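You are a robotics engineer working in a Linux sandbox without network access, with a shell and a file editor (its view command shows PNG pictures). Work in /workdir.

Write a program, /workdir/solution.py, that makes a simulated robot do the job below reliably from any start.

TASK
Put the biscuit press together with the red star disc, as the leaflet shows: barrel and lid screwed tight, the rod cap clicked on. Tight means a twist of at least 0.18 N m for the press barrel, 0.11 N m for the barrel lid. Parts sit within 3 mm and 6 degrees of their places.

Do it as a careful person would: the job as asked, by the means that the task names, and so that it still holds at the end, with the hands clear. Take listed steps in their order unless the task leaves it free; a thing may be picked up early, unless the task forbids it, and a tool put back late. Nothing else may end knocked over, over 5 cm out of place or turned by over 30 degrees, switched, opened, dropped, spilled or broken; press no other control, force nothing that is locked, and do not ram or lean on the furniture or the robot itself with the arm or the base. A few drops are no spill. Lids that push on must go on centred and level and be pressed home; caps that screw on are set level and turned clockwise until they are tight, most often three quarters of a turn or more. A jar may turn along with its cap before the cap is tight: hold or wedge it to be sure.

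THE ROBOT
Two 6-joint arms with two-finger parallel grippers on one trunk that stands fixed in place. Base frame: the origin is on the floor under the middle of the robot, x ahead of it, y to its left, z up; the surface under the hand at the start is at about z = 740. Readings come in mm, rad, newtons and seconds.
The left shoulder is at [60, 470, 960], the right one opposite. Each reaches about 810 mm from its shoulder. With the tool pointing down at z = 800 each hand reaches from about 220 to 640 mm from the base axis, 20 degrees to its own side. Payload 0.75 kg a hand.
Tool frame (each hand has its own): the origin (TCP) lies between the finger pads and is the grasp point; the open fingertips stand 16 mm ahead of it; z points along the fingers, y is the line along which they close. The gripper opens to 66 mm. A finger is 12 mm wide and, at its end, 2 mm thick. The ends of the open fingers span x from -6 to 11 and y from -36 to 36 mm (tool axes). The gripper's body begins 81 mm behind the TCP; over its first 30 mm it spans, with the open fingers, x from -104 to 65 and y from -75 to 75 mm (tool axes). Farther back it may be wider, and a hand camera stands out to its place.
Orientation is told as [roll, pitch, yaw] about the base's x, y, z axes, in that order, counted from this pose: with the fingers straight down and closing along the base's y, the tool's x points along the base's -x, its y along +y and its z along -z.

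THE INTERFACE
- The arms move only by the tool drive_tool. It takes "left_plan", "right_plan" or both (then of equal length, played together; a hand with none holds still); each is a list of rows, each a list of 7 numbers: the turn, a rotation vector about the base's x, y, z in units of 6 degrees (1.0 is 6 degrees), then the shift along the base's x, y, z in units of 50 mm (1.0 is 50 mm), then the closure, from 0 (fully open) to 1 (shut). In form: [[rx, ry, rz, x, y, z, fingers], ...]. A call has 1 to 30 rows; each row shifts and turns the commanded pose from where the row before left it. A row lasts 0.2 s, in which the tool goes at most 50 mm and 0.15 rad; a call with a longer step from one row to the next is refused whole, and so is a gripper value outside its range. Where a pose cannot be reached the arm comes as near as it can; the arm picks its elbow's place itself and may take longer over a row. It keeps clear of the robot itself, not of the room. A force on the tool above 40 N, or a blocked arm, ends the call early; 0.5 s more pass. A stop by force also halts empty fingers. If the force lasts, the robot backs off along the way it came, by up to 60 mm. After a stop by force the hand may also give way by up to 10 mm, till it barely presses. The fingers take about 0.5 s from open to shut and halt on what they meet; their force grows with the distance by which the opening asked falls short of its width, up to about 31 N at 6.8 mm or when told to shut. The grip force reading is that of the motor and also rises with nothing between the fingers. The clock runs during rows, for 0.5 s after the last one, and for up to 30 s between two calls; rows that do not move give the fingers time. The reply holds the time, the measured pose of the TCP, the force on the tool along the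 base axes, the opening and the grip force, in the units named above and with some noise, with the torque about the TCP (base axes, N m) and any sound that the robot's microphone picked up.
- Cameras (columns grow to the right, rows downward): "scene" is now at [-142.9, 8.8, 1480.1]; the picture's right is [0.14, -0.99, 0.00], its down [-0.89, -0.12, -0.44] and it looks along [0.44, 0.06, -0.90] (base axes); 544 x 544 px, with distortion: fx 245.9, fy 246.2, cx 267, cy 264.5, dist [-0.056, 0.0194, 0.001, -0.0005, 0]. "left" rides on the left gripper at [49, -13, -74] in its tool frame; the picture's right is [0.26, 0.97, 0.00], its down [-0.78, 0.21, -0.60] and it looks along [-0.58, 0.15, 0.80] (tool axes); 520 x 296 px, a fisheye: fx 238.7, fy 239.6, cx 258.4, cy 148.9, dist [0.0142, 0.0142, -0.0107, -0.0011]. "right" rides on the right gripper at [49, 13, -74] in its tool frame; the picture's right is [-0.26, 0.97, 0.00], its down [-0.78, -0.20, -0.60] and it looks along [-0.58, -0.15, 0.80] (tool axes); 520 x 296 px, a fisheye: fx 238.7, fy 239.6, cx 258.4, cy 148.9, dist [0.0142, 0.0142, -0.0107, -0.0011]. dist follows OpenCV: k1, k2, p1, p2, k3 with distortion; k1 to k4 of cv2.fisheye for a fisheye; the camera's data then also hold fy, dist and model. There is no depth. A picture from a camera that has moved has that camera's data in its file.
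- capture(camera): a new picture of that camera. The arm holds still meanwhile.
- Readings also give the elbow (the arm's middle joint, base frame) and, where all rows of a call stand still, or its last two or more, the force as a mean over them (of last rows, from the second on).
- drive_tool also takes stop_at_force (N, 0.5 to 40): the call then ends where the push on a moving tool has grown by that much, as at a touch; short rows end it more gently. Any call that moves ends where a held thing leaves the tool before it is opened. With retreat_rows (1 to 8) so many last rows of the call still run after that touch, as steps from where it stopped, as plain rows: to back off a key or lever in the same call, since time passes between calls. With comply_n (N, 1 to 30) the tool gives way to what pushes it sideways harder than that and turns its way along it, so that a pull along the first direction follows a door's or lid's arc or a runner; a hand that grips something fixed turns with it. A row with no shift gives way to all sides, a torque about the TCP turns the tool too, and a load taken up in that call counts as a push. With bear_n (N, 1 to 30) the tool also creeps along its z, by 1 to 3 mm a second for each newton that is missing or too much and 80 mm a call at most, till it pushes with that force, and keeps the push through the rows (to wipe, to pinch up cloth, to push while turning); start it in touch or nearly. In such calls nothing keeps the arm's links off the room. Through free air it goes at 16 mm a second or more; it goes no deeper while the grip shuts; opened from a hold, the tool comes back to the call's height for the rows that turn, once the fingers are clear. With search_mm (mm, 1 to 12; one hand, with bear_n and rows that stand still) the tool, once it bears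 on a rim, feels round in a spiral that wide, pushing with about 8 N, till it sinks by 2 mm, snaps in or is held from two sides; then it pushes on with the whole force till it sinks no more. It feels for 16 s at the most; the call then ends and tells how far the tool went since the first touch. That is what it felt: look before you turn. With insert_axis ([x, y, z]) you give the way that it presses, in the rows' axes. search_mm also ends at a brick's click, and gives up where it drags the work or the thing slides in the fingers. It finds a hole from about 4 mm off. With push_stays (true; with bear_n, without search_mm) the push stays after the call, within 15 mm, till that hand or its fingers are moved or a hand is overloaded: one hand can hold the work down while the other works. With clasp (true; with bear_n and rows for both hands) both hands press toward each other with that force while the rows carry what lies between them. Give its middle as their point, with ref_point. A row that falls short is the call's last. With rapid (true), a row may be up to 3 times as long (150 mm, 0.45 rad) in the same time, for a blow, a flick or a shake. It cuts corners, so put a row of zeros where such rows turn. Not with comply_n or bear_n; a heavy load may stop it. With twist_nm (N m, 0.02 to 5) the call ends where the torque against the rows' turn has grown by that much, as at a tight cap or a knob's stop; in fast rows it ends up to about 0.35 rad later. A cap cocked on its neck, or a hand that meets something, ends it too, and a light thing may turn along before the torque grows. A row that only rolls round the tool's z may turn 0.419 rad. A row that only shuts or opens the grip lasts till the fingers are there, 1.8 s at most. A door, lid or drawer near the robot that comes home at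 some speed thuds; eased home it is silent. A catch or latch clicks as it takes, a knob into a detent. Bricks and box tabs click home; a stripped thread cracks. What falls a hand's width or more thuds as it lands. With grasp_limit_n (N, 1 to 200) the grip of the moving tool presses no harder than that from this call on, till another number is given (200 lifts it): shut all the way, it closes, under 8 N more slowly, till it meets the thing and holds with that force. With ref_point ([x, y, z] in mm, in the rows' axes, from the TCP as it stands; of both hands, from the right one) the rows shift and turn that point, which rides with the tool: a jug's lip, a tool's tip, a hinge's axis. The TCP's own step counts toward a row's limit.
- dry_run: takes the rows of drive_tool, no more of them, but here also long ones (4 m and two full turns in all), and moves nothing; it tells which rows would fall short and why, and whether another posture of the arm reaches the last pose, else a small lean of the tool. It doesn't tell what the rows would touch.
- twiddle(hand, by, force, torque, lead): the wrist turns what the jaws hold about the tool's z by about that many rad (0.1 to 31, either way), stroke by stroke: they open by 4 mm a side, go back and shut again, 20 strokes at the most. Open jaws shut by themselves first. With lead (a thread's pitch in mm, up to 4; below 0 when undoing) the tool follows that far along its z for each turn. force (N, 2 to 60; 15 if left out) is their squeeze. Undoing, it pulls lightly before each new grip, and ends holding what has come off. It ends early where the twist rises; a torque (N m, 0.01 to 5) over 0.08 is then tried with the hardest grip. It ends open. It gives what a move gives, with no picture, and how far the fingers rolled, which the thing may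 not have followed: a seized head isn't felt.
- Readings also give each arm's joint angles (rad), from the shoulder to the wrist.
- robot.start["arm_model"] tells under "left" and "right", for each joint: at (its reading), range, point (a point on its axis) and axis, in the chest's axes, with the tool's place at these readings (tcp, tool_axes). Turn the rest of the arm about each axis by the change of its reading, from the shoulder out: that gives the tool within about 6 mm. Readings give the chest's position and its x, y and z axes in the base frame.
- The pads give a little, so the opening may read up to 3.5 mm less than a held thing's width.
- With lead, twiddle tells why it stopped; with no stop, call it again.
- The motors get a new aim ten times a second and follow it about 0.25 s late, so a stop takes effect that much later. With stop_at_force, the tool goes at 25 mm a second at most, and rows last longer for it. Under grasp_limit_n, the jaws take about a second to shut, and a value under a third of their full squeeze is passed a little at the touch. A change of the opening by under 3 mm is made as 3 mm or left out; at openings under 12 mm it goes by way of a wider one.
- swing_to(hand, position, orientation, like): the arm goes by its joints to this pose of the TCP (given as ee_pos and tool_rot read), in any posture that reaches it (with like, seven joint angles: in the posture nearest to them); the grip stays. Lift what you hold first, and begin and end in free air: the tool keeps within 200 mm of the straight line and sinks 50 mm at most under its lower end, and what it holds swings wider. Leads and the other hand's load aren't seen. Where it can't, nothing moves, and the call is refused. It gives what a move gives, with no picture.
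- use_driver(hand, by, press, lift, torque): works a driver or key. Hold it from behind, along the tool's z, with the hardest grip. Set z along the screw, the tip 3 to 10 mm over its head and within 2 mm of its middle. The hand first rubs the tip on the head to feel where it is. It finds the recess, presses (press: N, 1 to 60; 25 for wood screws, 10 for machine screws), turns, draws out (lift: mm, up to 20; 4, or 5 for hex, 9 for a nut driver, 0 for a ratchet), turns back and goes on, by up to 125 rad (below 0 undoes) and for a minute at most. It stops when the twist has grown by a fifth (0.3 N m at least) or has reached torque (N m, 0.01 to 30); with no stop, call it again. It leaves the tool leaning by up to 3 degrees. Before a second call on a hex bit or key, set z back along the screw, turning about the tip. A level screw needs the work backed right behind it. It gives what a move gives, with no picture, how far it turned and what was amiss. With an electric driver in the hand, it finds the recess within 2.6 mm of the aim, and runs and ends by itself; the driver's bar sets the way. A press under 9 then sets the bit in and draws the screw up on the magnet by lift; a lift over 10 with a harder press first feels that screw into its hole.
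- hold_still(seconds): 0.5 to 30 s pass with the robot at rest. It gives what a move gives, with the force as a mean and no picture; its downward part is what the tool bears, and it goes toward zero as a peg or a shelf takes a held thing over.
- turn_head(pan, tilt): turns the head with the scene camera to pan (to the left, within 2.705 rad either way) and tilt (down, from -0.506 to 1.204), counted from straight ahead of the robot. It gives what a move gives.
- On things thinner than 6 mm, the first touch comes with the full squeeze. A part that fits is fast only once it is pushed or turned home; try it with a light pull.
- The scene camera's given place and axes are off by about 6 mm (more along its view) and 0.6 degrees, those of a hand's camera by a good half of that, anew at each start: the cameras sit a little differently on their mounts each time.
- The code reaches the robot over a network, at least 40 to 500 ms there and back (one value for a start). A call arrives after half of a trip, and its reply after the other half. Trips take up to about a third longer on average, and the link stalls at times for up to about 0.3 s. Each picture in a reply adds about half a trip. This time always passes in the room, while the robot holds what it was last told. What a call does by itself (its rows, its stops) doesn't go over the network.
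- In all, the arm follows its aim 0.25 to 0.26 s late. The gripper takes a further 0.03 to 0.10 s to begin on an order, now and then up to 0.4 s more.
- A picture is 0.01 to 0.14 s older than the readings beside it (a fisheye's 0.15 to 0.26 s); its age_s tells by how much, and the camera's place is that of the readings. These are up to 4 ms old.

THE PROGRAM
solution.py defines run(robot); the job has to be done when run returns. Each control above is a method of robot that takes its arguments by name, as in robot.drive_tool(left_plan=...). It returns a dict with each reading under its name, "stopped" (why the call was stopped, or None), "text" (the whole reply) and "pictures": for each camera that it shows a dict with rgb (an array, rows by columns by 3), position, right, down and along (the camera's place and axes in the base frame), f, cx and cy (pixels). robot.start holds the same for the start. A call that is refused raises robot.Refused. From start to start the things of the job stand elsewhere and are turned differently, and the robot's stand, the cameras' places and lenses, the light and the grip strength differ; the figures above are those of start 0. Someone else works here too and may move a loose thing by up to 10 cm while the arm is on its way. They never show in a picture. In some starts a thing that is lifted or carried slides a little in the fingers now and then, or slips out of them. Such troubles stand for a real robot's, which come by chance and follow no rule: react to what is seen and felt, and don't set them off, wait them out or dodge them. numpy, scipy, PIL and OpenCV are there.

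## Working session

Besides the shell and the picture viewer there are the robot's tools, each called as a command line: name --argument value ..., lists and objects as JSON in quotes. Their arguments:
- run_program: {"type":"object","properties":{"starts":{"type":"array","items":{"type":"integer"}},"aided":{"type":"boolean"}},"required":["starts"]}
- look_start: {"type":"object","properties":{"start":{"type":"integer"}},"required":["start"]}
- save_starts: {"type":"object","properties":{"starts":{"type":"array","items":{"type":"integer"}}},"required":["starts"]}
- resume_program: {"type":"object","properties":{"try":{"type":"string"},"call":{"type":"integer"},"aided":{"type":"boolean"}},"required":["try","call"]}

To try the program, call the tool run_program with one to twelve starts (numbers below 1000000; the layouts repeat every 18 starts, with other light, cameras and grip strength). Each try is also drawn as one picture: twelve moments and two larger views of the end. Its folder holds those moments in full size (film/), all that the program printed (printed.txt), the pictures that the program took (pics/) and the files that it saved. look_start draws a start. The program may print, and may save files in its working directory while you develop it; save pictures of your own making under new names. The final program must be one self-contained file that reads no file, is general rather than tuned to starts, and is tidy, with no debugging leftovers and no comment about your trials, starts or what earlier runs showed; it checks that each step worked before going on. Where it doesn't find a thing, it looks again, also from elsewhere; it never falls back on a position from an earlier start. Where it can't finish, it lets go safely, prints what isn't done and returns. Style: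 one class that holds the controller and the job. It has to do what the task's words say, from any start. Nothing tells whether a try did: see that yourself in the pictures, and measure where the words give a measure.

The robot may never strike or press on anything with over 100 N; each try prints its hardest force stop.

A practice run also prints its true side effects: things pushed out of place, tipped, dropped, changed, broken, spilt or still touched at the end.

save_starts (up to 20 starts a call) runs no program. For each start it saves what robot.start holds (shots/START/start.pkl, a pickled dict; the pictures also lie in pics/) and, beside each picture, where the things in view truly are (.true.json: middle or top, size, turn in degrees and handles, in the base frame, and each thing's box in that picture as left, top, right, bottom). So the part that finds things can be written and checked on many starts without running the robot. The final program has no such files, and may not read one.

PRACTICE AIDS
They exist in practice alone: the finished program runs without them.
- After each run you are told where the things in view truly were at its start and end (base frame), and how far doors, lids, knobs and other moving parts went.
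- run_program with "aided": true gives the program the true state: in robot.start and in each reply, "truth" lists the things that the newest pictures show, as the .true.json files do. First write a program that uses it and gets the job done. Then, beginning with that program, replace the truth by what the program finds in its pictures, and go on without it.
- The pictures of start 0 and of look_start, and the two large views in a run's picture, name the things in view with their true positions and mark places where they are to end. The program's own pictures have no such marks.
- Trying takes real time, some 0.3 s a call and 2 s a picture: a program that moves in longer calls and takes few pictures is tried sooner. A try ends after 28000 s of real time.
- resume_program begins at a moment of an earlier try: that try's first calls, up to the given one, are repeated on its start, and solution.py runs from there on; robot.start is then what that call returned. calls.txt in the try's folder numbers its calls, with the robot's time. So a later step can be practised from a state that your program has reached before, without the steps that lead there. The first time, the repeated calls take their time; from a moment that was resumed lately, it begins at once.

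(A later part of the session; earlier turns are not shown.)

```bash
cd /workdir; cat src/a_head.py src/b_shapes.py
```

```text
"""Assembles the biscuit press with two soft-jointed arms and their hand cameras."""
from types import SimpleNamespace as Record

import cv2
import numpy as np
from scipy.spatial import ConvexHull
from scipy.spatial.transform import Rotation

HANDS = ("left", "right")
OTHER = {"left": "right", "right": "left"}
UP = np.array([0.0, 0.0, 1.0])
DEG = np.pi / 180
TABLE_Z = 740.0
BOARD_Z = 748.0
OPEN = 66.0
PLATE_X, PLATE_Z = 175.0, 846.0  # the front edge of the plate that carries the arms

# Arm geometry (mm, rad). Joints: waist, shoulder, elbow, forearm roll, wrist pitch, wrist roll.
UPPER_ARM, FOREARM, HAND_LENGTH, UPPER_ARM_RISE = 305.84, 300.0, 199.74, 1.3748
JOINT_LOW = np.array([-3.054, -1.815, 0.035, -3.054, -1.832, -3.054])
JOINT_HIGH = np.array([3.054, 1.221, 3.106, 3.054, 2.199, 3.054])
ZERO_ERROR = np.array([0.9, 0.9, 1.1, 2.5, 2.5, 2.5]) * DEG
JOINT_DRIFT = np.array([0.08, 0.2, 0.2, 0.3, 0.3, 0.2]) * DEG
SAG = np.array([0.0, -0.015, -0.008, 0.0, 0.001, 0.0])
TOOL_DOWN = np.diag([-1.0, 1.0, -1.0])
LEAST_SCORE, LEAST_EVIDENCE, SURE_EVIDENCE = 0.28, 0.3, 0.5
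END_TO_TOOL = np.array([[0.0, 0.0, 1.0], [0.0, 1.0, 0.0], [-1.0, 0.0, 0.0]])


def unit(v):
    v = np.asarray(v, float)
    return v / (np.linalg.norm(v, axis=-1, keepdims=True) + 1e-12)


def turn(vector):
    return Rotation.from_rotvec(vector).as_matrix()


def turn_vector(matrix):
    return Rotation.from_matrix(matrix).as_rotvec()


def pose(rotation=np.eye(3), position=(0.0, 0.0, 0.0)):
    """Homogeneous transforms; both arguments may be stacks."""
    shape = np.broadcast_shapes(np.shape(rotation)[:-2], np.shape(position)[:-1])
    result = np.zeros(shape + (4, 4))
    result[..., :3, :3], result[..., :3, 3], result[..., 3, 3] = rotation, position, 1.0
    return result


def shift(x=0.0, y=0.0, z=0.0):
    return pose(position=(x, y, z))


def nudge(delta):
    """The transform of a small shift and turn, given as six numbers."""
    return pose(turn(delta[3:]), delta[:3])


def difference(a, b):
    """The six numbers that nudge pose a onto pose b."""
    gap = inverse(a) @ b
    return np.r_[gap[:3, 3], turn_vector(gap[:3, :3])]


def with_noise(information, covariance):
    """The information that is left of a measurement once noise is added to it."""
    return np.linalg.solve(np.eye(len(covariance)) + information @ covariance, information)


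def inverse(transform):
    back = np.swapaxes(transform[..., :3, :3], -1, -2)
    return pose(back, -(back @ transform[..., :3, 3:])[..., 0])


def carry(transform, points):
    return points @ np.swapaxes(transform[..., :3, :3], -1, -2) + transform[..., None, :3, 3]


def adjoint(transform):
    rotation = transform[:3, :3]
    lever = np.cross(transform[:3, 3], rotation.T).T
    return np.block([[rotation, lever], [np.zeros((3, 3)), rotation]])


def align(a, b):
    """The shortest rotation that takes direction a to direction b."""
    normal = np.cross(a, b)
    if np.linalg.norm(normal) < 1e-9:
        normal = np.cross(a, [0.6, 0.8, 0.0]) * 1e-9
    return turn(unit(normal * 1e9) * np.arctan2(np.linalg.norm(normal), np.dot(a, b)))


def angle(a, b):
    return np.arccos(np.clip((unit(a) * unit(b)).sum(-1), -1, 1))


def links(shoulder, q):
    """Elbow, wrist, tool pose and forearm axes for a stack of joint vectors."""
    q = np.asarray(q)
    upper = Rotation.from_euler("ZY", np.stack([q[..., 0], q[..., 1] - UPPER_ARM_RISE], -1))
    fore = Rotation.from_euler("ZY", np.stack([q[..., 0], q[..., 1] + q[..., 2] - np.pi / 2], -1))
    end = (fore * Rotation.from_euler("XYX", q[..., 3:])).as_matrix()
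    fore = fore.as_matrix()
    elbow = shoulder + UPPER_ARM * upper.as_matrix()[..., 0]
    wrist = elbow + FOREARM * fore[..., 0]
    return elbow, wrist, pose(end @ END_TO_TOOL, wrist + HAND_LENGTH * end[..., 0]), fore


def forward(shoulder, q):
    return links(shoulder, q)[2]


def joint_twists(shoulder, q):
    """6 x 6: the tool's twist about the base origin for a turn of each joint."""
    elbow, wrist, tool, fore = links(shoulder, q)
    pitch = turn(fore[:, 0] * q[3]) @ fore[:, 1]
    axes = np.array([UP, fore[:, 1], fore[:, 1], fore[:, 0], pitch, tool[:3, 2]])
    points = np.array([shoulder, shoulder, elbow, wrist, wrist, wrist])
    return np.vstack([np.cross(points, axes).T, axes.T])


def solve_arm(shoulder, tool):
    """Both wrist postures (..., 2, 6) for a stack of tool poses; the elbow is up."""
    arm = tool[..., :3, 3] - HAND_LENGTH * tool[..., :3, 2] - shoulder
    span = np.clip(np.linalg.norm(arm, axis=-1), 20, UPPER_ARM + FOREARM - 0.01)
    rise = np.arctan2(arm[..., 2], np.hypot(arm[..., 0], arm[..., 1]))
    upper = rise + np.arccos((span**2 + UPPER_ARM**2 - FOREARM**2) / (2 * span * UPPER_ARM))
    lower = rise - np.arccos((span**2 + FOREARM**2 - UPPER_ARM**2) / (2 * span * FOREARM))
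    waist = np.arctan2(arm[..., 1], arm[..., 0])
    fore = Rotation.from_euler("ZY", np.stack([waist, -lower], -1).reshape(-1, 2)).as_matrix()
    fore = fore.reshape(waist.shape + (3, 3))
    m = np.swapaxes(fore, -1, -2) @ tool[..., :3, :3] @ END_TO_TOOL.T
    big = [waist, UPPER_ARM_RISE - upper, np.pi / 2 - UPPER_ARM_RISE + upper - lower]
    postures = [big + [np.arctan2(s * m[..., 1, 0], -s * m[..., 2, 0]),
                       s * np.arccos(np.clip(m[..., 0, 0], -1, 1)),
                       np.arctan2(s * m[..., 0, 1], s * m[..., 0, 2])] for s in (1, -1)]
    return np.stack([np.stack(p, -1) for p in postures], -2)


def dead_band(shoulder, q):
    """How far each joint's aim must lead it before friction lets it move."""
    elbow, wrist, tool, _ = links(shoulder, q)
    masses = 0.6 * elbow + 0.75 * wrist + 0.7 * (tool[..., :3, 3] - 110 * tool[..., :3, 2])
    load = 9.81e-3 * np.linalg.norm((masses - 2.05 * shoulder)[..., :2], axis=-1)
    band = np.zeros(np.shape(q)) + [2.0, 6.0, 10.0, 4.0, 6.0, 2.0]
    band[..., 1] += 2.1 * load
    return band * 1e-3


# The hand in its own frame. A finger's y counts from half the opening.
FINGER = np.array([(-1.3, 0, 16.5), (8.4, 0, 16.5), (-1.3, 2, 16.5), (8.4, 2, 16.5),
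                   (-28, 7, -58), (27, 7, -58), (-28, 29, -58), (27, 33, -56),
                   (-25, 7, -74), (25, 7, -74), (-25, 28, -74), (25, 28, -74)], float)
FINGER_EDGES = np.array([[(8.14, 1.93, 17.5), (16.81, 19.76, -25)],
                         [(-1.17, 0.15, 15), (-21.67, 5.79, -42)]])
HAND_BOXES = np.array([[(-25, -76, -105), (25, 76, -72)], [(25, -24, -90), (66, 24, -68)],
                       [(-118, -24, -152), (-25, 24, -95)], [(-42, -42, -245), (42, 42, -105)]], float)
CAMERA_MOUNTS = {
    hand: pose(Rotation.from_matrix(np.array([[-0.2558 * s, 0.9667, 0.0], [-0.7758, -0.2052 * s, -0.5967],
                                              [-0.5768, -0.1527 * s, 0.8025]]).T).as_matrix(),
               (48.56, 12.85 * s, -74.0))
    for hand, s in zip(HANDS, (-1, 1))}

# All parts are turned shapes: (radius, height, whether the corner shows as an edge), anticlockwise.
PROFILES = {name: np.array(corners, float) for name, corners in {
    "ring": [(19, 0, 0), (42, 0, 1), (42, 2.5, 1), (27.5, 16.5, 1), (27.5, 40, 1), (24.5, 40, 1),
             (24.5, 18.2, 1), (19, 15.7, 1)],
    "disc": [(0, 0, 0), (22.2, 0, 0), (23, 0.8, 1), (23, 7.2, 0), (22.4, 8, 1), (0, 8, 0)],
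    "barrel": [(20.7, 0, 1), (23.2, 0, 1), (23.2, 54.6, 1), (25.5, 54.6, 1), (25.5, 81.8, 1),
               (23.2, 81.8, 1), (23.2, 100, 1), (20.7, 100, 1)],
    "piston": [(0, 0, 0), (20, 0, 1), (20, 13, 1), (11, 13, 1), (11, 38, 1), (7.7, 38, 1), (5, 35.4, 1),
               (5, 10, 0), (0, 10, 0)],
    "rod": [(0, 0, 0), (5, 0, 1), (5, 125.5, 1), (3.3, 125.5, 1), (3.3, 159, 1), (0, 159, 0)],
    "socket": [(5.5, 0, 0), (11, 0, 1), (11, 30, 1), (5.5, 30, 0)],
    "racked rod": [(0, 0, 0), (11, 0, 1), (11, 30, 1), (5, 30, 0), (5, 125.5, 1), (3.3, 125.5, 1), (3.3, 159, 1),
                   (0, 159, 0)],
    "lid": [(24.5, 0, 1), (27.5, 0, 1), (27.5, 20, 1), (5.4, 20, 1), (5.4, 16, 0), (24.5, 16, 0)],
    "grip": [(3.6, 0, 1), (19, 0, 1), (23, 4, 1), (23, 20, 1), (19, 24, 1), (3.6, 24, 1)],
    "cap": [(3.6, 0, 0), (10, 0, 1), (10, 15, 1), (9, 16, 1), (0, 16, 0), (0, 10, 0), (3.6, 10, 0)],
}.items()}
PROFILES["blue disc"] = PROFILES["yellow disc"] = PROFILES["disc"]
RADIUS = {name: profile[:, 0].max() for name, profile in PROFILES.items()}
HEIGHT = {name: profile[:, 1].max() for name, profile in PROFILES.items()}


def box_corners(box):
    return np.array([(x, y, z) for x in box[:, 0] for y in box[:, 1] for z in box[:, 2]])


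def hand_pieces(width):
    """The corners of the convex pieces of a hand, the two fingers first."""
    finger = FINGER + (0, width / 2, 0)
    return [finger, finger * (1, -1, 1)] + [box_corners(box) for box in HAND_BOXES]


def outline(profile, eye, spacing):
    """Points, tangents and outward normals along a part's rims and contours as seen from eye."""
    corners = profile[:, :2]
    sides = np.roll(corners, -1, axis=0) - corners
    facing = unit(sides[:, ::-1] * (1, -1))
    rows = []
    for i, (r, z, shows) in enumerate(profile):
        if shows:
            around = np.linspace(0, 2 * np.pi, max(12, int(2 * np.pi * r / spacing)), endpoint=False)
            normal = unit(facing[i] + facing[i - 1])
            rows += [(a, r, z, 0, 0, 1, *normal) for a in around]
        if sides[i, 1] > 1 and r > 0:
            cosine = (r - facing[i, 1] / facing[i, 0] * (eye[2] - z)) / (np.hypot(*eye[:2]) + 1e-6)
            if abs(cosine) < 1:
                count = max(1, int(sides[i, 1] / spacing))
                along = corners[i] + sides[i] * ((np.arange(count) + 0.5) / count)[:, None]
                for a in np.arctan2(eye[1], eye[0]) + np.arccos(cosine) * np.array([-1, 1]):
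                    rows += [(a, *point, *unit(sides[i]), 0, *facing[i]) for point in along]
    a, r, z, dr, dz, da, nr, nz = np.array(rows).T[..., None]
    out, side = np.hstack([np.cos(a), np.sin(a), 0 * a]), np.hstack([-np.sin(a), np.cos(a), 0 * a])
    return r * out + z * UP, dr * out + dz * UP + da * side, nr * out + nz * UP


def behind_part(profile, points, eye):
    """Which points (in the part's frame) the part hides from eye."""
    ray = (eye - points)[:, None]
    corners = profile[:, :2]
    sides = np.roll(corners, -1, axis=0) - corners
    climb = np.where(np.abs(ray[..., 2]) < 1e-3, 1e-3, ray[..., 2])
    first, rate = (corners[:, 1] - points[:, 2:]) / climb, sides[:, 1] / climb
    start = points[:, None, :2] + first[..., None] * ray[..., :2]
    step = rate[..., None] * ray[..., :2]
    a = (step**2).sum(-1) - sides[:, 0]**2 + 1e-12
    b = (start * step).sum(-1) - corners[:, 0] * sides[:, 0]
    square = b * b - a * ((start**2).sum(-1) - corners[:, 0]**2)
    along = (np.sqrt(np.abs(square)) * np.array([-1, 1])[:, None, None] - b) / a
    distance = first + along * rate
    return ((square > 0) & (along > 0) & (along < 1) & (distance > 0) & (distance < 1)).any((0, 2))


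def behind_piece(corners, points, eye, margin):
    """Which points a convex piece, grown by margin, hides from eye."""
    planes = ConvexHull(corners).equations
    height = points @ planes[:, :3].T + planes[:, 3] - margin
    rate = (eye - points) @ planes[:, :3].T + 1e-12
    enter = np.where(rate < 0, -height / rate, 0).max(1, initial=0)
    return enter < np.where(rate > 0, -height / rate, 1).min(1, initial=1)


def project(picture, points):
    """Pixels of points given in the camera's frame."""
    x, y, z = np.moveaxis(points, -1, 0)
    k = picture.dist
    if picture.model == "fisheye":
        r = np.hypot(x, y) + 1e-9
        off = np.arctan2(r, z)
        scale = off * np.polyval([*k[::-1], 1], off * off) / r
        u, v = x * scale, y * scale
    else:
        x, y = x / z, y / z
        r2 = x * x + y * y
        scale = np.polyval([k[4], k[1], k[0], 1], r2)
        u = x * scale + 2 * k[2] * x * y + k[3] * (r2 + 2 * x * x)
        v = y * scale + k[2] * (r2 + 2 * y * y) + 2 * k[3] * x * y
    return np.stack([u * picture.f + picture.cx, v * picture.fy + picture.cy], -1)


def sample(image, pixels, border=cv2.BORDER_REPLICATE):
    pixels = pixels.astype(np.float32)
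    return cv2.remap(image, pixels[..., 0], pixels[..., 1], cv2.INTER_CUBIC, borderMode=border)


def in_picture(picture, pixels):
    size = np.array(picture.rgb.shape[1::-1])
    inside = ((pixels > 3) & (pixels < size - 4)).all(-1)
    return inside & (np.linalg.norm(pixels - (picture.cx, picture.cy), axis=-1) < 255)


def develop(shot):
    """A picture with its given pose, a smoothed copy and coarse and fine edge maps for 12 directions."""
    picture = Record(**shot)
    axes = Rotation.from_matrix(np.array([shot["right"], shot["down"], shot["along"]]).T)
    picture.given = pose(axes.as_matrix(), shot["position"])
    picture.smooth = cv2.GaussianBlur(shot["rgb"].astype(np.float32), (0, 0), 0.7)
    toned = 20 * np.sqrt(picture.smooth + 8)
    dx, dy = cv2.Sobel(toned, -1, 1, 0) / 8, cv2.Sobel(toned, -1, 0, 1) / 8
    xx, xy, yy = (dx * dx).sum(2), (dx * dy).sum(2), (dy * dy).sum(2)
    way = 0.5 * np.arctan2(2 * xy, xx - yy)
    power = 0.5 * (xx + yy + np.hypot(xx - yy, 2 * xy))
    rows, columns = np.indices(power.shape, dtype=np.float32)
    edges = power / (power + 49)
    for side in (-1, 1):
        edges *= power >= cv2.remap(power, columns + side * np.cos(way), rows + side * np.sin(way), 1)
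    picture.edges = edges
    layers = [edges * np.exp(-(np.sin(way - k * np.pi / 12) / 0.28)**2 / 2) for k in range(12)]
    picture.maps = [np.array([np.minimum(cv2.GaussianBlur(layer, (0, 0), width) * 2.5 * width, 1)
                              for layer in layers]) for width in (2.2, 1.0)]
    return picture


def edge_candidates(picture, pixels, normals, reach):
    """Offsets and weights of the colour steps found along each normal."""
    steps = np.arange(-reach - 1, reach + 1.01, 0.25)
    line = pixels[:, None] + normals[:, None] * steps[:, None]
    across = normals[:, None, ::-1] * (1, -1)
    colours = sum(sample(picture.smooth, line + side * across) for side in (-1, 0, 1)) / 3
    slope = np.linalg.norm(colours[:, 4:] - colours[:, :-4], axis=2)
    before, here, after = slope[:, :-2], slope[:, 1:-1], slope[:, 2:]
    peak = (here > before) & (here >= after)
    offsets = steps[3:-3] + 0.125 * peak * (before - after) / np.minimum(before + after - 2 * here, -1e-6)
    return offsets, peak * here**2 / (here**2 + 12**2)


def skin(profile, spacing=7.0):
    """Points all over a part's surface."""
    corners = profile[:, :2]
    rings = np.vstack([np.linspace(a, b, int(np.linalg.norm(b - a) / spacing) + 1, endpoint=False)
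                       for a, b in zip(corners, np.roll(corners, -1, axis=0))])
    return np.array([(r * np.cos(a), r * np.sin(a), z) for r, z in rings
                     for a in np.linspace(0, 2 * np.pi, int(2 * np.pi * r / spacing) + 1, endpoint=False)])


def circle(radius, height):
    around = np.arange(12) * np.pi / 6
    return np.stack([radius * np.cos(around), radius * np.sin(around), 0 * around + height], -1)


def drum(radius, low, high):
    return np.vstack([circle(radius, low), circle(radius, high)])


def grasp_pose(hold, spin, lean):
    """Tool poses in a part's frame for a way of holding it."""
    spin, lean = np.broadcast_arrays(spin, lean)
    rotation = turn(spin[..., None] * UP) @ TOOL_DOWN @ turn(lean[..., None] * (0, 1, 0))
    return pose(rotation, hold.height * UP) @ shift(*-hold.point)


def stray(name, slack):
    """The covariance of a small, unnoticed move of a part."""
    middle = adjoint(shift(z=HEIGHT[name] / 2))
    return slack**2 * middle @ np.diag([1.5] * 3 + [2 * DEG] * 2 + [1e-3])**2 @ middle.T


def ramp(values, zero, one):
    return np.clip((values - zero) / (one - zero), 0, 1)


def table_colour(picture):
    """The colour of the table, which is the greenest large thing in the work area."""
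    pixels = project(picture, carry(inverse(picture.given), GROUND[30:250:3, 35:-35:3].reshape(-1, 3)))
    colours = sample(picture.smooth, pixels[in_picture(picture, pixels)][None])[0]
    colours = colours[colours[:, 1] > 0.4 * np.percentile(colours[:, 1], 80)]
    order = np.argsort(colours[:, 1] / (colours[:, 0] + 1))
    return np.median(colours[order[int(0.7 * len(order)):int(0.9 * len(order))]], 0)


def colour_classes(picture, table):
    """How much each pixel looks like each colour, judged against the table's."""
    r, g, b = np.moveaxis(np.log((picture.smooth + 4) / (table + 4)), -1, 0)
    warm, cold = r - g, b - g
    grey = ramp(warm, 0.02, 0.07) * ramp(warm, 0.45, 0.28) * ramp(cold, -0.01, 0.05)
    yellow = ramp(cold + 0.8 * np.abs(warm), -0.06, -0.14) * ramp(g, -0.3, 0.0)
    dark = ramp(g, -0.8, -1.3)
    return {"table": ramp(np.hypot(warm, cold), 0.11, 0.06) * (1 - dark),
            "wood": ramp(warm, 0.03, 0.09) * ramp(cold, 0.0, -0.05) * (1 - dark),
            "metal": np.maximum(grey, dark), "white": grey * ramp(g, -0.3, 0.0), "hole": ramp(g, 0.25, -0.4),
            "black": np.maximum(grey * ramp(g, 0.0, -0.15), dark), "yellow": yellow,
            "red": ramp(warm, 0.45, 0.7) * ramp(cold, -0.35, -0.15),
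            "teal": ramp(warm, -0.15, -0.3) * ramp(cold, 0.45, 0.3),
            "blue": ramp(cold, 0.3, 0.5) * ramp(warm, 0.0, -0.1),
            "brown": ramp(warm, 0.25, 0.38) * ramp(cold, -0.12, -0.25) * ramp(g, 0.15, -0.1)}


def cover(picture, pieces):
    """The mask of the pixels that convex pieces cover; their corners are given in the camera's frame."""
    mask = np.zeros(picture.rgb.shape[:2], np.uint8)
    for corners in pieces:
        points = np.linspace(corners[:, None], corners[None], 5).reshape(-1, 3)
        pixels = project(picture, points[points[:, 2] > 1]).round().astype(np.int32)
        if len(pixels):
            cv2.fillConvexPoly(mask, cv2.convexHull(pixels), 1)
    return mask


def part_pieces(name, seen):
    corners = PROFILES[name][:, :2]
    return [carry(seen, np.vstack([circle(*a), circle(*b)])) for a, b in zip(corners, corners[1:]) if b[1] > a[1]]


def grown(mask, pixels):
    return cv2.dilate(mask, np.ones((2 * pixels + 1,) * 2, np.uint8))


def blur(plan, radius):
    return cv2.GaussianBlur(plan.astype(np.float32), (0, 0), radius / CELL)


def resting_axes(tilts):
    """Directions that a part's axis may have, for tilts from the vertical in degrees."""
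    return [np.array([np.sin(tilt) * np.cos(a), np.sin(tilt) * np.sin(a), np.cos(tilt)])
            for tilt in np.array(tilts) * DEG
            for a in np.linspace(0, 2 * np.pi, 1 + int(13 * np.sin(tilt)), endpoint=False)]


CELL = 2.0
GROUND = np.stack(np.broadcast_arrays(np.arange(200, 780, CELL)[:, None], np.arange(-520, 520, CELL), TABLE_Z), -1)
LEAFLET = np.array([(x + 0.364 * z, y, z) for x in (0, 90) for y in (-210, 210) for z in (0, 265)])

# How each part is spotted: the colour, radius and extent of a patch on it, and the tilts to try.
MARKS = {name: Record(colour=colour, radius=radius, low=low, high=high, tilts=tilts)
         for name, (colour, radius, low, high, tilts) in {
             "disc": ("red", 22, 0, 8, (0,)),
             "blue disc": ("blue", 22, 0, 8, (0,)),
             "yellow disc": ("yellow", 22, 0, 8, (0,)),
             "barrel": ("teal", 19, 60, 77, (90, 0, 180)),
             "lid": ("teal", 26, 0, 20, (0, 18, 180)),
             "ring": ("metal", 30, 0, 36, (0,)),
             "piston": ("white", 16, 2, 22, (0, 22, 105, 180)),
             "racked rod": ("brown", 10, 0, 28, (0,)),
             "grip": ("wood", 21, 2, 24, (0, 26)),
             "cap": ("black", 9, 1, 15, (0, 28, 90)),
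         }.items()}
SKINS = {name: skin(profile) for name, profile in PROFILES.items()}
SPINS = np.arange(0, 360, 15) * DEG
LEANS = (0, -12, 12, -24, 24, -36, 36)

# The ways of holding the parts: the pads meet a radius at a height on the axis, at a point of the tool.
HOLDS = {name: Record(radius=radius, height=height, point=np.array(point, float), standoff=standoff, lift=lift,
                      leans=leans)
         for name, (radius, height, point, standoff, lift, leans) in {
             "ring": (27.5, 32, (3, 0, 6), 24, 25, LEANS + (-48, 48)),
             "disc": (23, 6, (3.5, 0, 14.5), 12, 25, (0, -8, 8)),
             "barrel": (25.5, 64, (3, 0, 7), 40, 35, (-60, 60, -50, 50, -72, 72, -85, 85)),
             "barrel top": (25.5, 76, (0, 0, 0), 46, 0, (0,)),
             "piston": (11, 31, (3, 0, 9), 22, 30, LEANS),
             "rod": (5, 112, (3, 0, 6), 30, 45, LEANS),
             "lid": (27.5, 14, (2, 0, 9), 20, 25, LEANS),
             "lid top": (27.5, 12, (0, 0, 4), 28, 0, (0,)),
             "grip": (23, 14, (3, 0, 9), 24, 25, LEANS),
             "cap": (10, 10, (3, 0, 11), 18, 25, LEANS),
         }.items()}
SURVEY = ((300, 230, -6), (340, 230, 14), (300, 70, 0), (370, 340, 12), (380, 80, 20), (300, 340, -10),
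          (270, 140, -18), (430, 220, 28))


class Setback(Exception):
    pass
```

```bash
cd /workdir; cat src/c_est.py src/d_motion.py
```

```text
class PressAssembler:
    """The controller and the job.

    A Kalman filter holds the joints' zero errors, the cameras' mounts and the pose of every part.
    It is fed by fitting the parts' outlines to the edges in the hand cameras' pictures.
    """

    def __init__(self, robot):
        self.robot = robot
        self.random = np.random.default_rng(1)
        self.covariance = np.zeros((0, 0))
        self.arms, self.bodies = {}, {}
        self.fixtures, self.bare_table, self.open_ground, self.table_colours = [], None, True, {}
        for hand, side in zip(HANDS, (-1, 1)):
            start = robot.start
            self.arms[hand] = Record(
                shoulder=np.add(start["arm_model"][hand]["point"][1], start["chest position"]),
                signs=np.array([side, 1, 1, side, 1, side]), q=None, aim=None, bias=SAG.copy(),
                closure=0.0, error=np.zeros(12), at=self.add_states(np.r_[ZERO_ERROR, JOINT_DRIFT]))
            self.put(hand + " camera", hand, CAMERA_MOUNTS[hand], [3.5] * 3 + [0.3 * DEG] * 3)
        self.read(robot.start)
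        for arm in self.arms.values():
            arm.aim = arm.q

    # ---- Estimation

    def add_states(self, spread):
        first = len(self.covariance)
        self.covariance = np.pad(self.covariance, (0, len(spread)))
        self.covariance[first:, first:] = np.diag(np.square(spread))
        return slice(first, first + len(spread))

    def put(self, name, parent, local, spread):
        """Forgets what was known of a body and sets it at a pose in its parent's frame."""
        at = self.bodies[name].at if name in self.bodies else self.add_states(np.zeros(6))
        self.covariance[at] = self.covariance[:, at] = 0
        self.bodies[name] = Record(parent=parent, local=local, at=at, evidence=0)
        self.loosen(name, spread)

    def loosen(self, name, spread):
        at = self.bodies[name].at
        self.covariance[at, at] += np.diag(np.square(spread))

    def frame(self, name):
        """A frame's pose in the base frame, and its twist for a change of each state."""
        twists = np.zeros((6, len(self.covariance)))
        if name is None:
            return np.eye(4), twists
        if name in HANDS:
            arm = self.arms[name]
            q = arm.q + arm.error[:6] + arm.error[6:]
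            twists[:, arm.at] = np.tile(joint_twists(arm.shoulder, q), 2)
            return forward(arm.shoulder, q), twists
        body = self.bodies[name]
        parent, twists = self.frame(body.parent)
        twists[:, body.at] += adjoint(parent @ body.local)
        return parent @ body.local, twists

    def where(self, name):
        return self.frame(name)[0]

    def relative(self, name, reference):
        """A body's pose seen from another frame, and how each state shifts and turns it."""
        (body, body_twists), (origin, origin_twists) = self.frame(name), self.frame(reference)
        return inverse(origin) @ body, adjoint(inverse(body)) @ (body_twists - origin_twists)

    def attach(self, name, parent):
        """Lets a body ride on another frame from now on."""
        body = self.bodies[name]
        body.local, sensitivity = self.relative(name, parent)
        change = np.eye(len(self.covariance))
        change[body.at] = sensitivity
        self.covariance = change @ self.covariance @ change.T
        body.parent = parent

    def correct(self, name, reference, measured, information):
        """Fuses a measurement of a body's pose in a reference frame."""
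        total = np.zeros(len(self.covariance))
        for _ in range(3):
            expected, sensitivity = self.relative(name, reference)
            spread = self.covariance @ sensitivity.T
            gain = spread @ np.linalg.solve(np.eye(6) + information @ sensitivity @ spread, information)
            step = gain @ (difference(expected, measured) + sensitivity @ total) - total
            total += step
            for arm in self.arms.values():
                arm.error += step[arm.at]
            for body in self.bodies.values():
                body.local = body.local @ nudge(step[body.at])
        self.covariance -= gain @ spread.T
        self.covariance = (self.covariance + self.covariance.T) / 2

    def read(self, reply):
        """Takes in a reply's readings; the finer tool pose sharpens the coarse joint angles."""
        self.reply = reply
        for hand, arm in self.arms.items():
            q = np.delete(reply[hand + "_joint angles"], 2) * arm.signs
            tool = pose(Rotation.from_euler("xyz", reply[hand + "_tool_rot"]).as_matrix() @ TOOL_DOWN,
                        reply[hand + "_ee_pos"])
            q = self.refine_joints(hand, q, tool)
            if arm.q is not None:
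                keep = np.ones(len(self.covariance))
                keep[arm.at][6:] = np.exp(-max(np.abs(q - arm.q).max() - 0.003, 0) / 1.2)
                arm.error *= keep[arm.at]
                self.covariance *= np.outer(keep, keep)
                self.covariance[arm.at, arm.at][6:, 6:] += np.diag(JOINT_DRIFT**2 * (1 - keep[arm.at][6:]**2))
            arm.q, arm.width = q, reply[hand + "_width"]

    def refine_joints(self, hand, q, tool):
        shoulder = self.arms[hand].shoulder
        near = forward(shoulder, q)
        weights = np.array([1, 1, 1, 250, 250, 250])
        rates = weights[:, None] * (adjoint(inverse(near)) @ joint_twists(shoulder, q))
        gap = weights * difference(near, tool)
        return q + np.linalg.solve(rates.T @ rates + 2e3 * np.eye(6), rates.T @ gap)

    # ---- Vision

    def take_picture(self, hand, shot=None):
        picture = develop(shot or self.robot.capture(camera=hand)["pictures"][hand])
        arm = self.arms[hand]
        arm.q = self.refine_joints(hand, arm.q, picture.given @ inverse(CAMERA_MOUNTS[hand]))
        picture.hand, picture.camera = hand, hand + " camera"
        return picture

    def blockers(self, name, reference, hand=None):
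        """The parts and the hands' pieces that may hide a part, in a reference frame."""
        origin = inverse(self.where(reference))
        parts = [(PROFILES[other], inverse(origin @ self.where(other)))
                 for other in self.bodies if other in PROFILES and other != name]
        pieces = []
        for side, arm in self.arms.items():
            own = hand_pieces(arm.width)[:2 if side == hand else None]
            pieces += [(carry(origin @ self.where(side), corners), 1.2 if side == hand else 2.5)
                       for corners in own]
        return parts, pieces

    def model_edges(self, picture, name, seen, blockers):
        """The visible edge points of a body at pose `seen`: pixels, normals and pixel rates."""
        if name in HANDS:
            ends = FINGER_EDGES + (0, self.arms[name].width / 2, 0)
            ends = np.concatenate([ends, ends * (1, -1, 1)])
            points = np.linspace(ends[:, 0], ends[:, 1], 40)[1:-1].reshape(-1, 3)
            tangents = np.tile(unit(ends[:, 1] - ends[:, 0]), (38, 1))
        else:
            eye = inverse(seen)[:3, 3]
            distance = np.linalg.norm(eye - UP * HEIGHT[name] / 2)
            points, tangents, outward = outline(PROFILES[name], eye, 2 * distance / picture.f)
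            clear = ~behind_part(PROFILES[name], points + 0.2 * outward, eye)
            points, tangents = points[clear], tangents[clear]
            lifted = carry(seen, points + 0.3 * outward[clear])
            hidden = np.zeros(len(points), bool)
            for profile, into in blockers[0]:
                hidden |= behind_part(profile, carry(into, lifted), into[:3, 3])
            for corners, margin in blockers[1]:
                hidden |= behind_piece(corners, lifted, np.zeros(3), margin)
            points, tangents = points[~hidden], tangents[~hidden]
        pixels = project(picture, carry(seen, points))
        inside = in_picture(picture, pixels)
        points, tangents, pixels = points[inside], tangents[inside], pixels[inside]
        rates = np.stack([project(picture, carry(seen, points + 0.05 * axis)) - pixels
                          for axis in np.eye(3)], -1) / 0.05
        normals = unit((rates @ tangents[..., None])[..., 0])[:, ::-1] * (-1, 1)
        return pixels, normals, np.concatenate([rates, np.cross(points[:, None], rates)], -1)

    def search(self, picture, edges, covariance):
        """The few likely pose changes that lay the model's edges best on the picture's."""
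        some = self.random.permutation(len(edges[0]))[:150]
        pixels, normals, rates = (values[some] for values in edges)
        variances, axes = np.linalg.eigh(covariance)
        basis = axes * np.sqrt(np.maximum(variances, 0))
        rates = rates @ basis
        across = (normals[..., None] * rates).sum(1)
        local = np.linalg.cholesky(np.linalg.inv(across.T @ across / len(across) + 2 * np.eye(6)))
        layer = np.round(np.arctan2(normals[:, 1], normals[:, 0]) * 12 / np.pi).astype(int) % 12

        def merit(trials, level):
            maps = picture.maps[level]
            u, v = (np.clip(pixels[:, i] + trials @ rates[:, i].T + 0.5, 0, maps.shape[2 - i] - 1).astype(int)
                    for i in (0, 1))
            return maps[layer, v, u].mean(-1) - 0.004 * (trials**2).sum(-1)

        trials = 1.1 * self.random.normal(size=(4000, 6))
        trials[0] = 0
        trials = trials[np.argsort(-merit(trials, 0))[:30]]
        for level, size in ((0, 1.2), (0, 0.8), (0, 0.6), (1, 0.6), (1, 0.4), (1, 0.3)):
            near = trials[:, None] + size * self.random.normal(size=(len(trials), 30, 6)) @ local.T
            near[:, 0] = trials
            merits = merit(near, level)
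            trials = near[np.arange(len(near)), merits.argmax(1)]
        chosen = []
        for trial in trials[np.argsort(-merits.max(1))]:
            if all(np.abs(across @ (trial - other)).max() > 1.5 for other in chosen):
                chosen.append(trial)
        return [basis @ trial for trial in chosen[:3]]

    def match(self, picture, name, expected, covariance):
        """Fits a body to the picture near its expected pose; None if too little of it can show."""
        blockers = self.blockers(name, picture.camera, picture.hand)
        edges = self.model_edges(picture, name, expected, blockers)
        if len(edges[0]) < 15:
            return None
        prior = np.linalg.inv(covariance)
        fits = []
        for change in self.search(picture, edges, covariance):
            seen = expected @ nudge(change)
            for reach in (3, 2, 2):
                pixels, normals, rates = self.model_edges(picture, name, seen, blockers)
                if len(pixels) < 15:
                    break
                rates = (normals[..., None] * rates).sum(1)
                offsets, weights = edge_candidates(picture, pixels, normals, reach)
                pull, step = prior @ difference(seen, expected), np.zeros(6)
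                for noise in np.geomspace(reach / 2.5, 0.5, 6):
                    votes = weights * np.exp(-((offsets - (rates @ step)[:, None]) / noise)**2 / 2)
                    trust = (votes.sum(1) + 0.15) * noise**2
                    information = (rates.T * votes.sum(1) / trust) @ rates
                    step = np.linalg.solve(information + prior,
                                           rates.T @ ((votes * offsets).sum(1) / trust) + pull)
                seen = seen @ nudge(step)
            else:
                away = difference(expected, seen)
                score = votes.max(1).sum() / (len(votes) + 8)
                fits.append(Record(pose=seen, information=information, score=score, count=len(votes), pixels=pixels,
                                   merit=score - 0.004 * away @ prior @ away))
        return max(fits, key=lambda fit: fit.merit, default=None)

    def calibrate_mount(self, picture):
        """Finds the camera's place on its hand from the open fingers' edges."""
        expected, sensitivity = self.relative(picture.hand, picture.camera)
        floor = np.diag([0.25] * 3 + [0.2 * DEG] * 3)**2
        fit = self.match(picture, picture.hand, expected, sensitivity @ self.covariance @ sensitivity.T + floor)
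        if fit and fit.score > 0.5:
            self.correct(picture.hand, picture.camera, fit.pose, with_noise(fit.information, floor))
        return fit

    def track(self, picture, name, slack=1.0):
        """Fits a part near where it is thought to be."""
        expected, sensitivity = self.relative(name, picture.camera)
        self.last_fit = self.match(picture, name, expected, sensitivity @ self.covariance @ sensitivity.T + stray(name, slack))
        return self.last_fit

    def observe(self, picture, name, slack=1.0):
        """Updates a part from a picture. False if it should show but doesn't, None if it can't show."""
        fit = self.track(picture, name, slack)
        if fit is None:
            return None
        if fit.score < LEAST_SCORE:
            return False if fit.count > 60 else None
        self.fuse(picture, name, fit, slack)
        return True

    def fuse(self, picture, name, fit, slack=1.0):
        """Takes in a fit; one that is far from what was expected means that the part has strayed."""
        expected, sensitivity = self.relative(name, picture.camera)
        middle = adjoint(shift(z=HEIGHT[name] / 2))
        sight = inverse(fit.pose)[:3, 3] - UP * HEIGHT[name] / 2
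        pixel = np.linalg.norm(sight) / picture.f
        noise = np.diag([0.15 * pixel] * 3 + [0.004 + 0.4 * pixel / max(RADIUS[name], HEIGHT[name] / 2)] * 3)**2
        noise[:3, :3] += np.outer(sight, sight) * (0.003 + 0.2 * pixel / max(RADIUS[name], 10))**2
        information = with_noise(fit.information, middle @ noise @ middle.T)
        away = difference(expected, fit.pose)
        fit.surprise = away @ with_noise(information, sensitivity @ self.covariance @ sensitivity.T) @ away
        if fit.surprise > 25:
            at = self.bodies[name].at
            self.covariance[at, at] += stray(name, slack) * min(fit.surprise / 50, 4)
        self.correct(name, picture.camera, fit.pose, information)

    # ---- Motion

    def send(self, hand, rows, **options):
        for first in range(0, len(rows), 30):
            self.read(self.robot.drive_tool(**{hand + "_plan": rows[first:first + 30]}, **options))
            if self.reply["stopped"]:
                break
        return self.reply["stopped"]

    def drive(self, hand, path, touching=False, **options):
        """Leads the joints along a path of readings, aiming ahead by what their friction takes up.

        In free air the aim returns to the middle of the dead band at the end, so the arm can't creep.
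        """
        arm = self.arms[hand]
        path = np.vstack([arm.q, path])
        bands = dead_band(arm.shoulder, path)
        leads = [np.clip(arm.aim - arm.q - arm.bias, -bands[0], bands[0])]
        for step, band in zip(np.diff(path, axis=0), bands[1:]):
            leads.append(np.where(np.abs(step) > 2e-4, np.sign(step) * band, leads[-1]))
        aims = [arm.aim, path[0] + arm.bias + leads[1], *(path[1:] + arm.bias + leads[1:])]
        aims += [aims[-1]] * 2 + [aims[-1] if touching else path[-1] + arm.bias]
        poses = forward(arm.shoulder, np.array(aims))
        rows = []
        for a, b in zip(poses, poses[1:]):
            spin, step = turn_vector(b[:3, :3] @ a[:3, :3].T), b[:3, 3] - a[:3, 3]
            count = int(max(np.linalg.norm(spin) / 0.145, np.linalg.norm(step) / 48)) + 1
            rows += [[*(spin / (6 * DEG * count)).tolist(), *(step / (50 * count)).tolist(), arm.closure]] * count
        stopped = self.send(hand, rows, **options)
        arm.aim = aims[-1]
        if stopped:
            arm.aim = arm.q + arm.bias
        elif not touching:
            lag = aims[-2] - arm.q
            moved = (np.abs(arm.q - path[0]) > 2e-3) & ((arm.q - path[0]) * leads[-1] > 0)
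            bias = lag - np.where(moved, leads[-1], np.clip(lag - arm.bias, -bands[-1], bands[-1]))
            arm.bias = np.clip(bias, -0.035, 0.035)
            arm.aim = arm.aim + arm.bias - bias
        return stopped

    def postures(self, hand, tools):
        """The joint readings (..., 2, 6) that bring the tool to true poses, and how well they suit."""
        arm = self.arms[hand]
        true = solve_arm(arm.shoulder, tools)
        q = true - arm.error[:6]
        wrist = tools[..., :3, 3] - HAND_LENGTH * tools[..., :3, 2] - arm.shoulder
        span = np.linalg.norm(wrist, axis=-1)[..., None]
        room = np.minimum(q - JOINT_LOW, JOINT_HIGH - q).min(-1)
        bend = np.abs(true[..., 4])
        cost = (np.maximum(span - 550, 0) / 25)**2 + (np.maximum(0.5 - bend, 0) / 0.15)**2
        cost += (np.maximum(0.35 - room, 0) / 0.2)**2 + 0.25 * np.maximum(np.abs(q[..., 3]) - 1, 0)**2
        cramped = np.linalg.norm(wrist[..., :2], axis=-1)[..., None] < 170
        return q, np.where((span > 597) | (room < 0.06) | (bend < 0.12) | cramped, np.inf, cost)

    def nearest_posture(self, hand, tool, near):
        both = self.postures(hand, tool)[0]
        both += 2 * np.pi * np.round((near - both) / (2 * np.pi))
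        return both[np.abs(both - near).sum(1).argmin()]

    def line(self, hand, target, speed=10.0, **options):
        """Moves the tool straight to a true pose, by `speed` mm a row."""
        arm, start = self.arms[hand], self.where(hand)
        gap = difference(start, target)
        count = int(max(np.linalg.norm(gap[:3]), 100 * np.linalg.norm(gap[3:])) / speed) + 1
        path = [arm.q]
        for share in np.arange(1, count + 1) / count:
            path.append(self.nearest_posture(hand, start @ nudge(share * gap), path[-1] + arm.error[6:])
                        - arm.error[6:])
        return self.drive(hand, np.clip(path[1:], JOINT_LOW, JOINT_HIGH), **options)

    def trim(self, hand, target, point, tolerance):
        """Takes out what is left between tool and target at a point of the tool, by few joints."""
        arm = self.arms[hand]
        weights = np.array([1, 1, 0.4, 25, 25, 8])
        for _ in range(8):
            tool, twists = self.frame(hand)
            here, there = carry(tool, point[None])[0], carry(target, point[None])[0]
            gap = weights * np.r_[there - here, turn_vector(target[:3, :3] @ tool[:3, :3].T)]
            if np.linalg.norm(gap[:2]) < tolerance and np.linalg.norm(gap[2:]) < tolerance + 0.5:
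                return
            rates = weights[:, None] * (adjoint(shift(*-here)) @ twists[:, arm.at][:, :6])
            for joints in ([3, 4], [0, 3, 4, 5], [0, 1, 3, 4, 5], [0, 2, 3, 4, 5], list(range(6))):
                step = np.zeros(6)
                step[joints] = np.linalg.lstsq(rates[:, joints], gap, rcond=None)[0]
                left = gap - rates @ step
                if np.linalg.norm(left[:2]) < tolerance / 2 and np.linalg.norm(left[2:]) < tolerance + 0.3:
                    break
            step *= np.abs(step) > 7e-4
            self.drive(hand, np.clip(arm.q + step * min(1, 0.1 / (np.abs(step).max() + 1e-9)),
                                     JOINT_LOW, JOINT_HIGH))

    def swing(self, hand, q):
        """Goes by the joints; the robot's own swing takes the wrist through its straight posture."""
        arm = self.arms[hand]
        path = np.linspace(arm.q, q, int(np.abs(q - arm.q).max() / 0.06) + 2)[1:]
        straight = np.flatnonzero(np.abs(path[:, 4]) < 0.15)
        if len(straight):
            if straight[0]:
                self.drive(hand, path[:straight[0]])
            last = min(straight[-1] + 1, len(path) - 1)
            for i in [*range(straight[0] + 6, last, 6), last]:
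                self.swing_by_robot(hand, path[i])
            path = path[last:]
        return self.drive(hand, path)

    def swing_by_robot(self, hand, q):
        arm = self.arms[hand]
        q = q + arm.bias
        tool = forward(arm.shoulder, q)
        orientation = Rotation.from_matrix(tool[:3, :3] @ TOOL_DOWN).as_euler("xyz")
        self.read(self.robot.swing_to(hand=hand, position=tool[:3, 3].tolist(), orientation=orientation.tolist(),
                                      like=np.insert(q * arm.signs, 2, 0).tolist()))
        arm.aim = q

    def set_fingers(self, hand, width):
        arm, closure = self.arms[hand], float(np.clip(1 - width / OPEN, 0, 1))
        if closure != arm.closure:
            arm.closure = closure
            self.send(hand, [[0.0] * 6 + [closure]] * 3)
```

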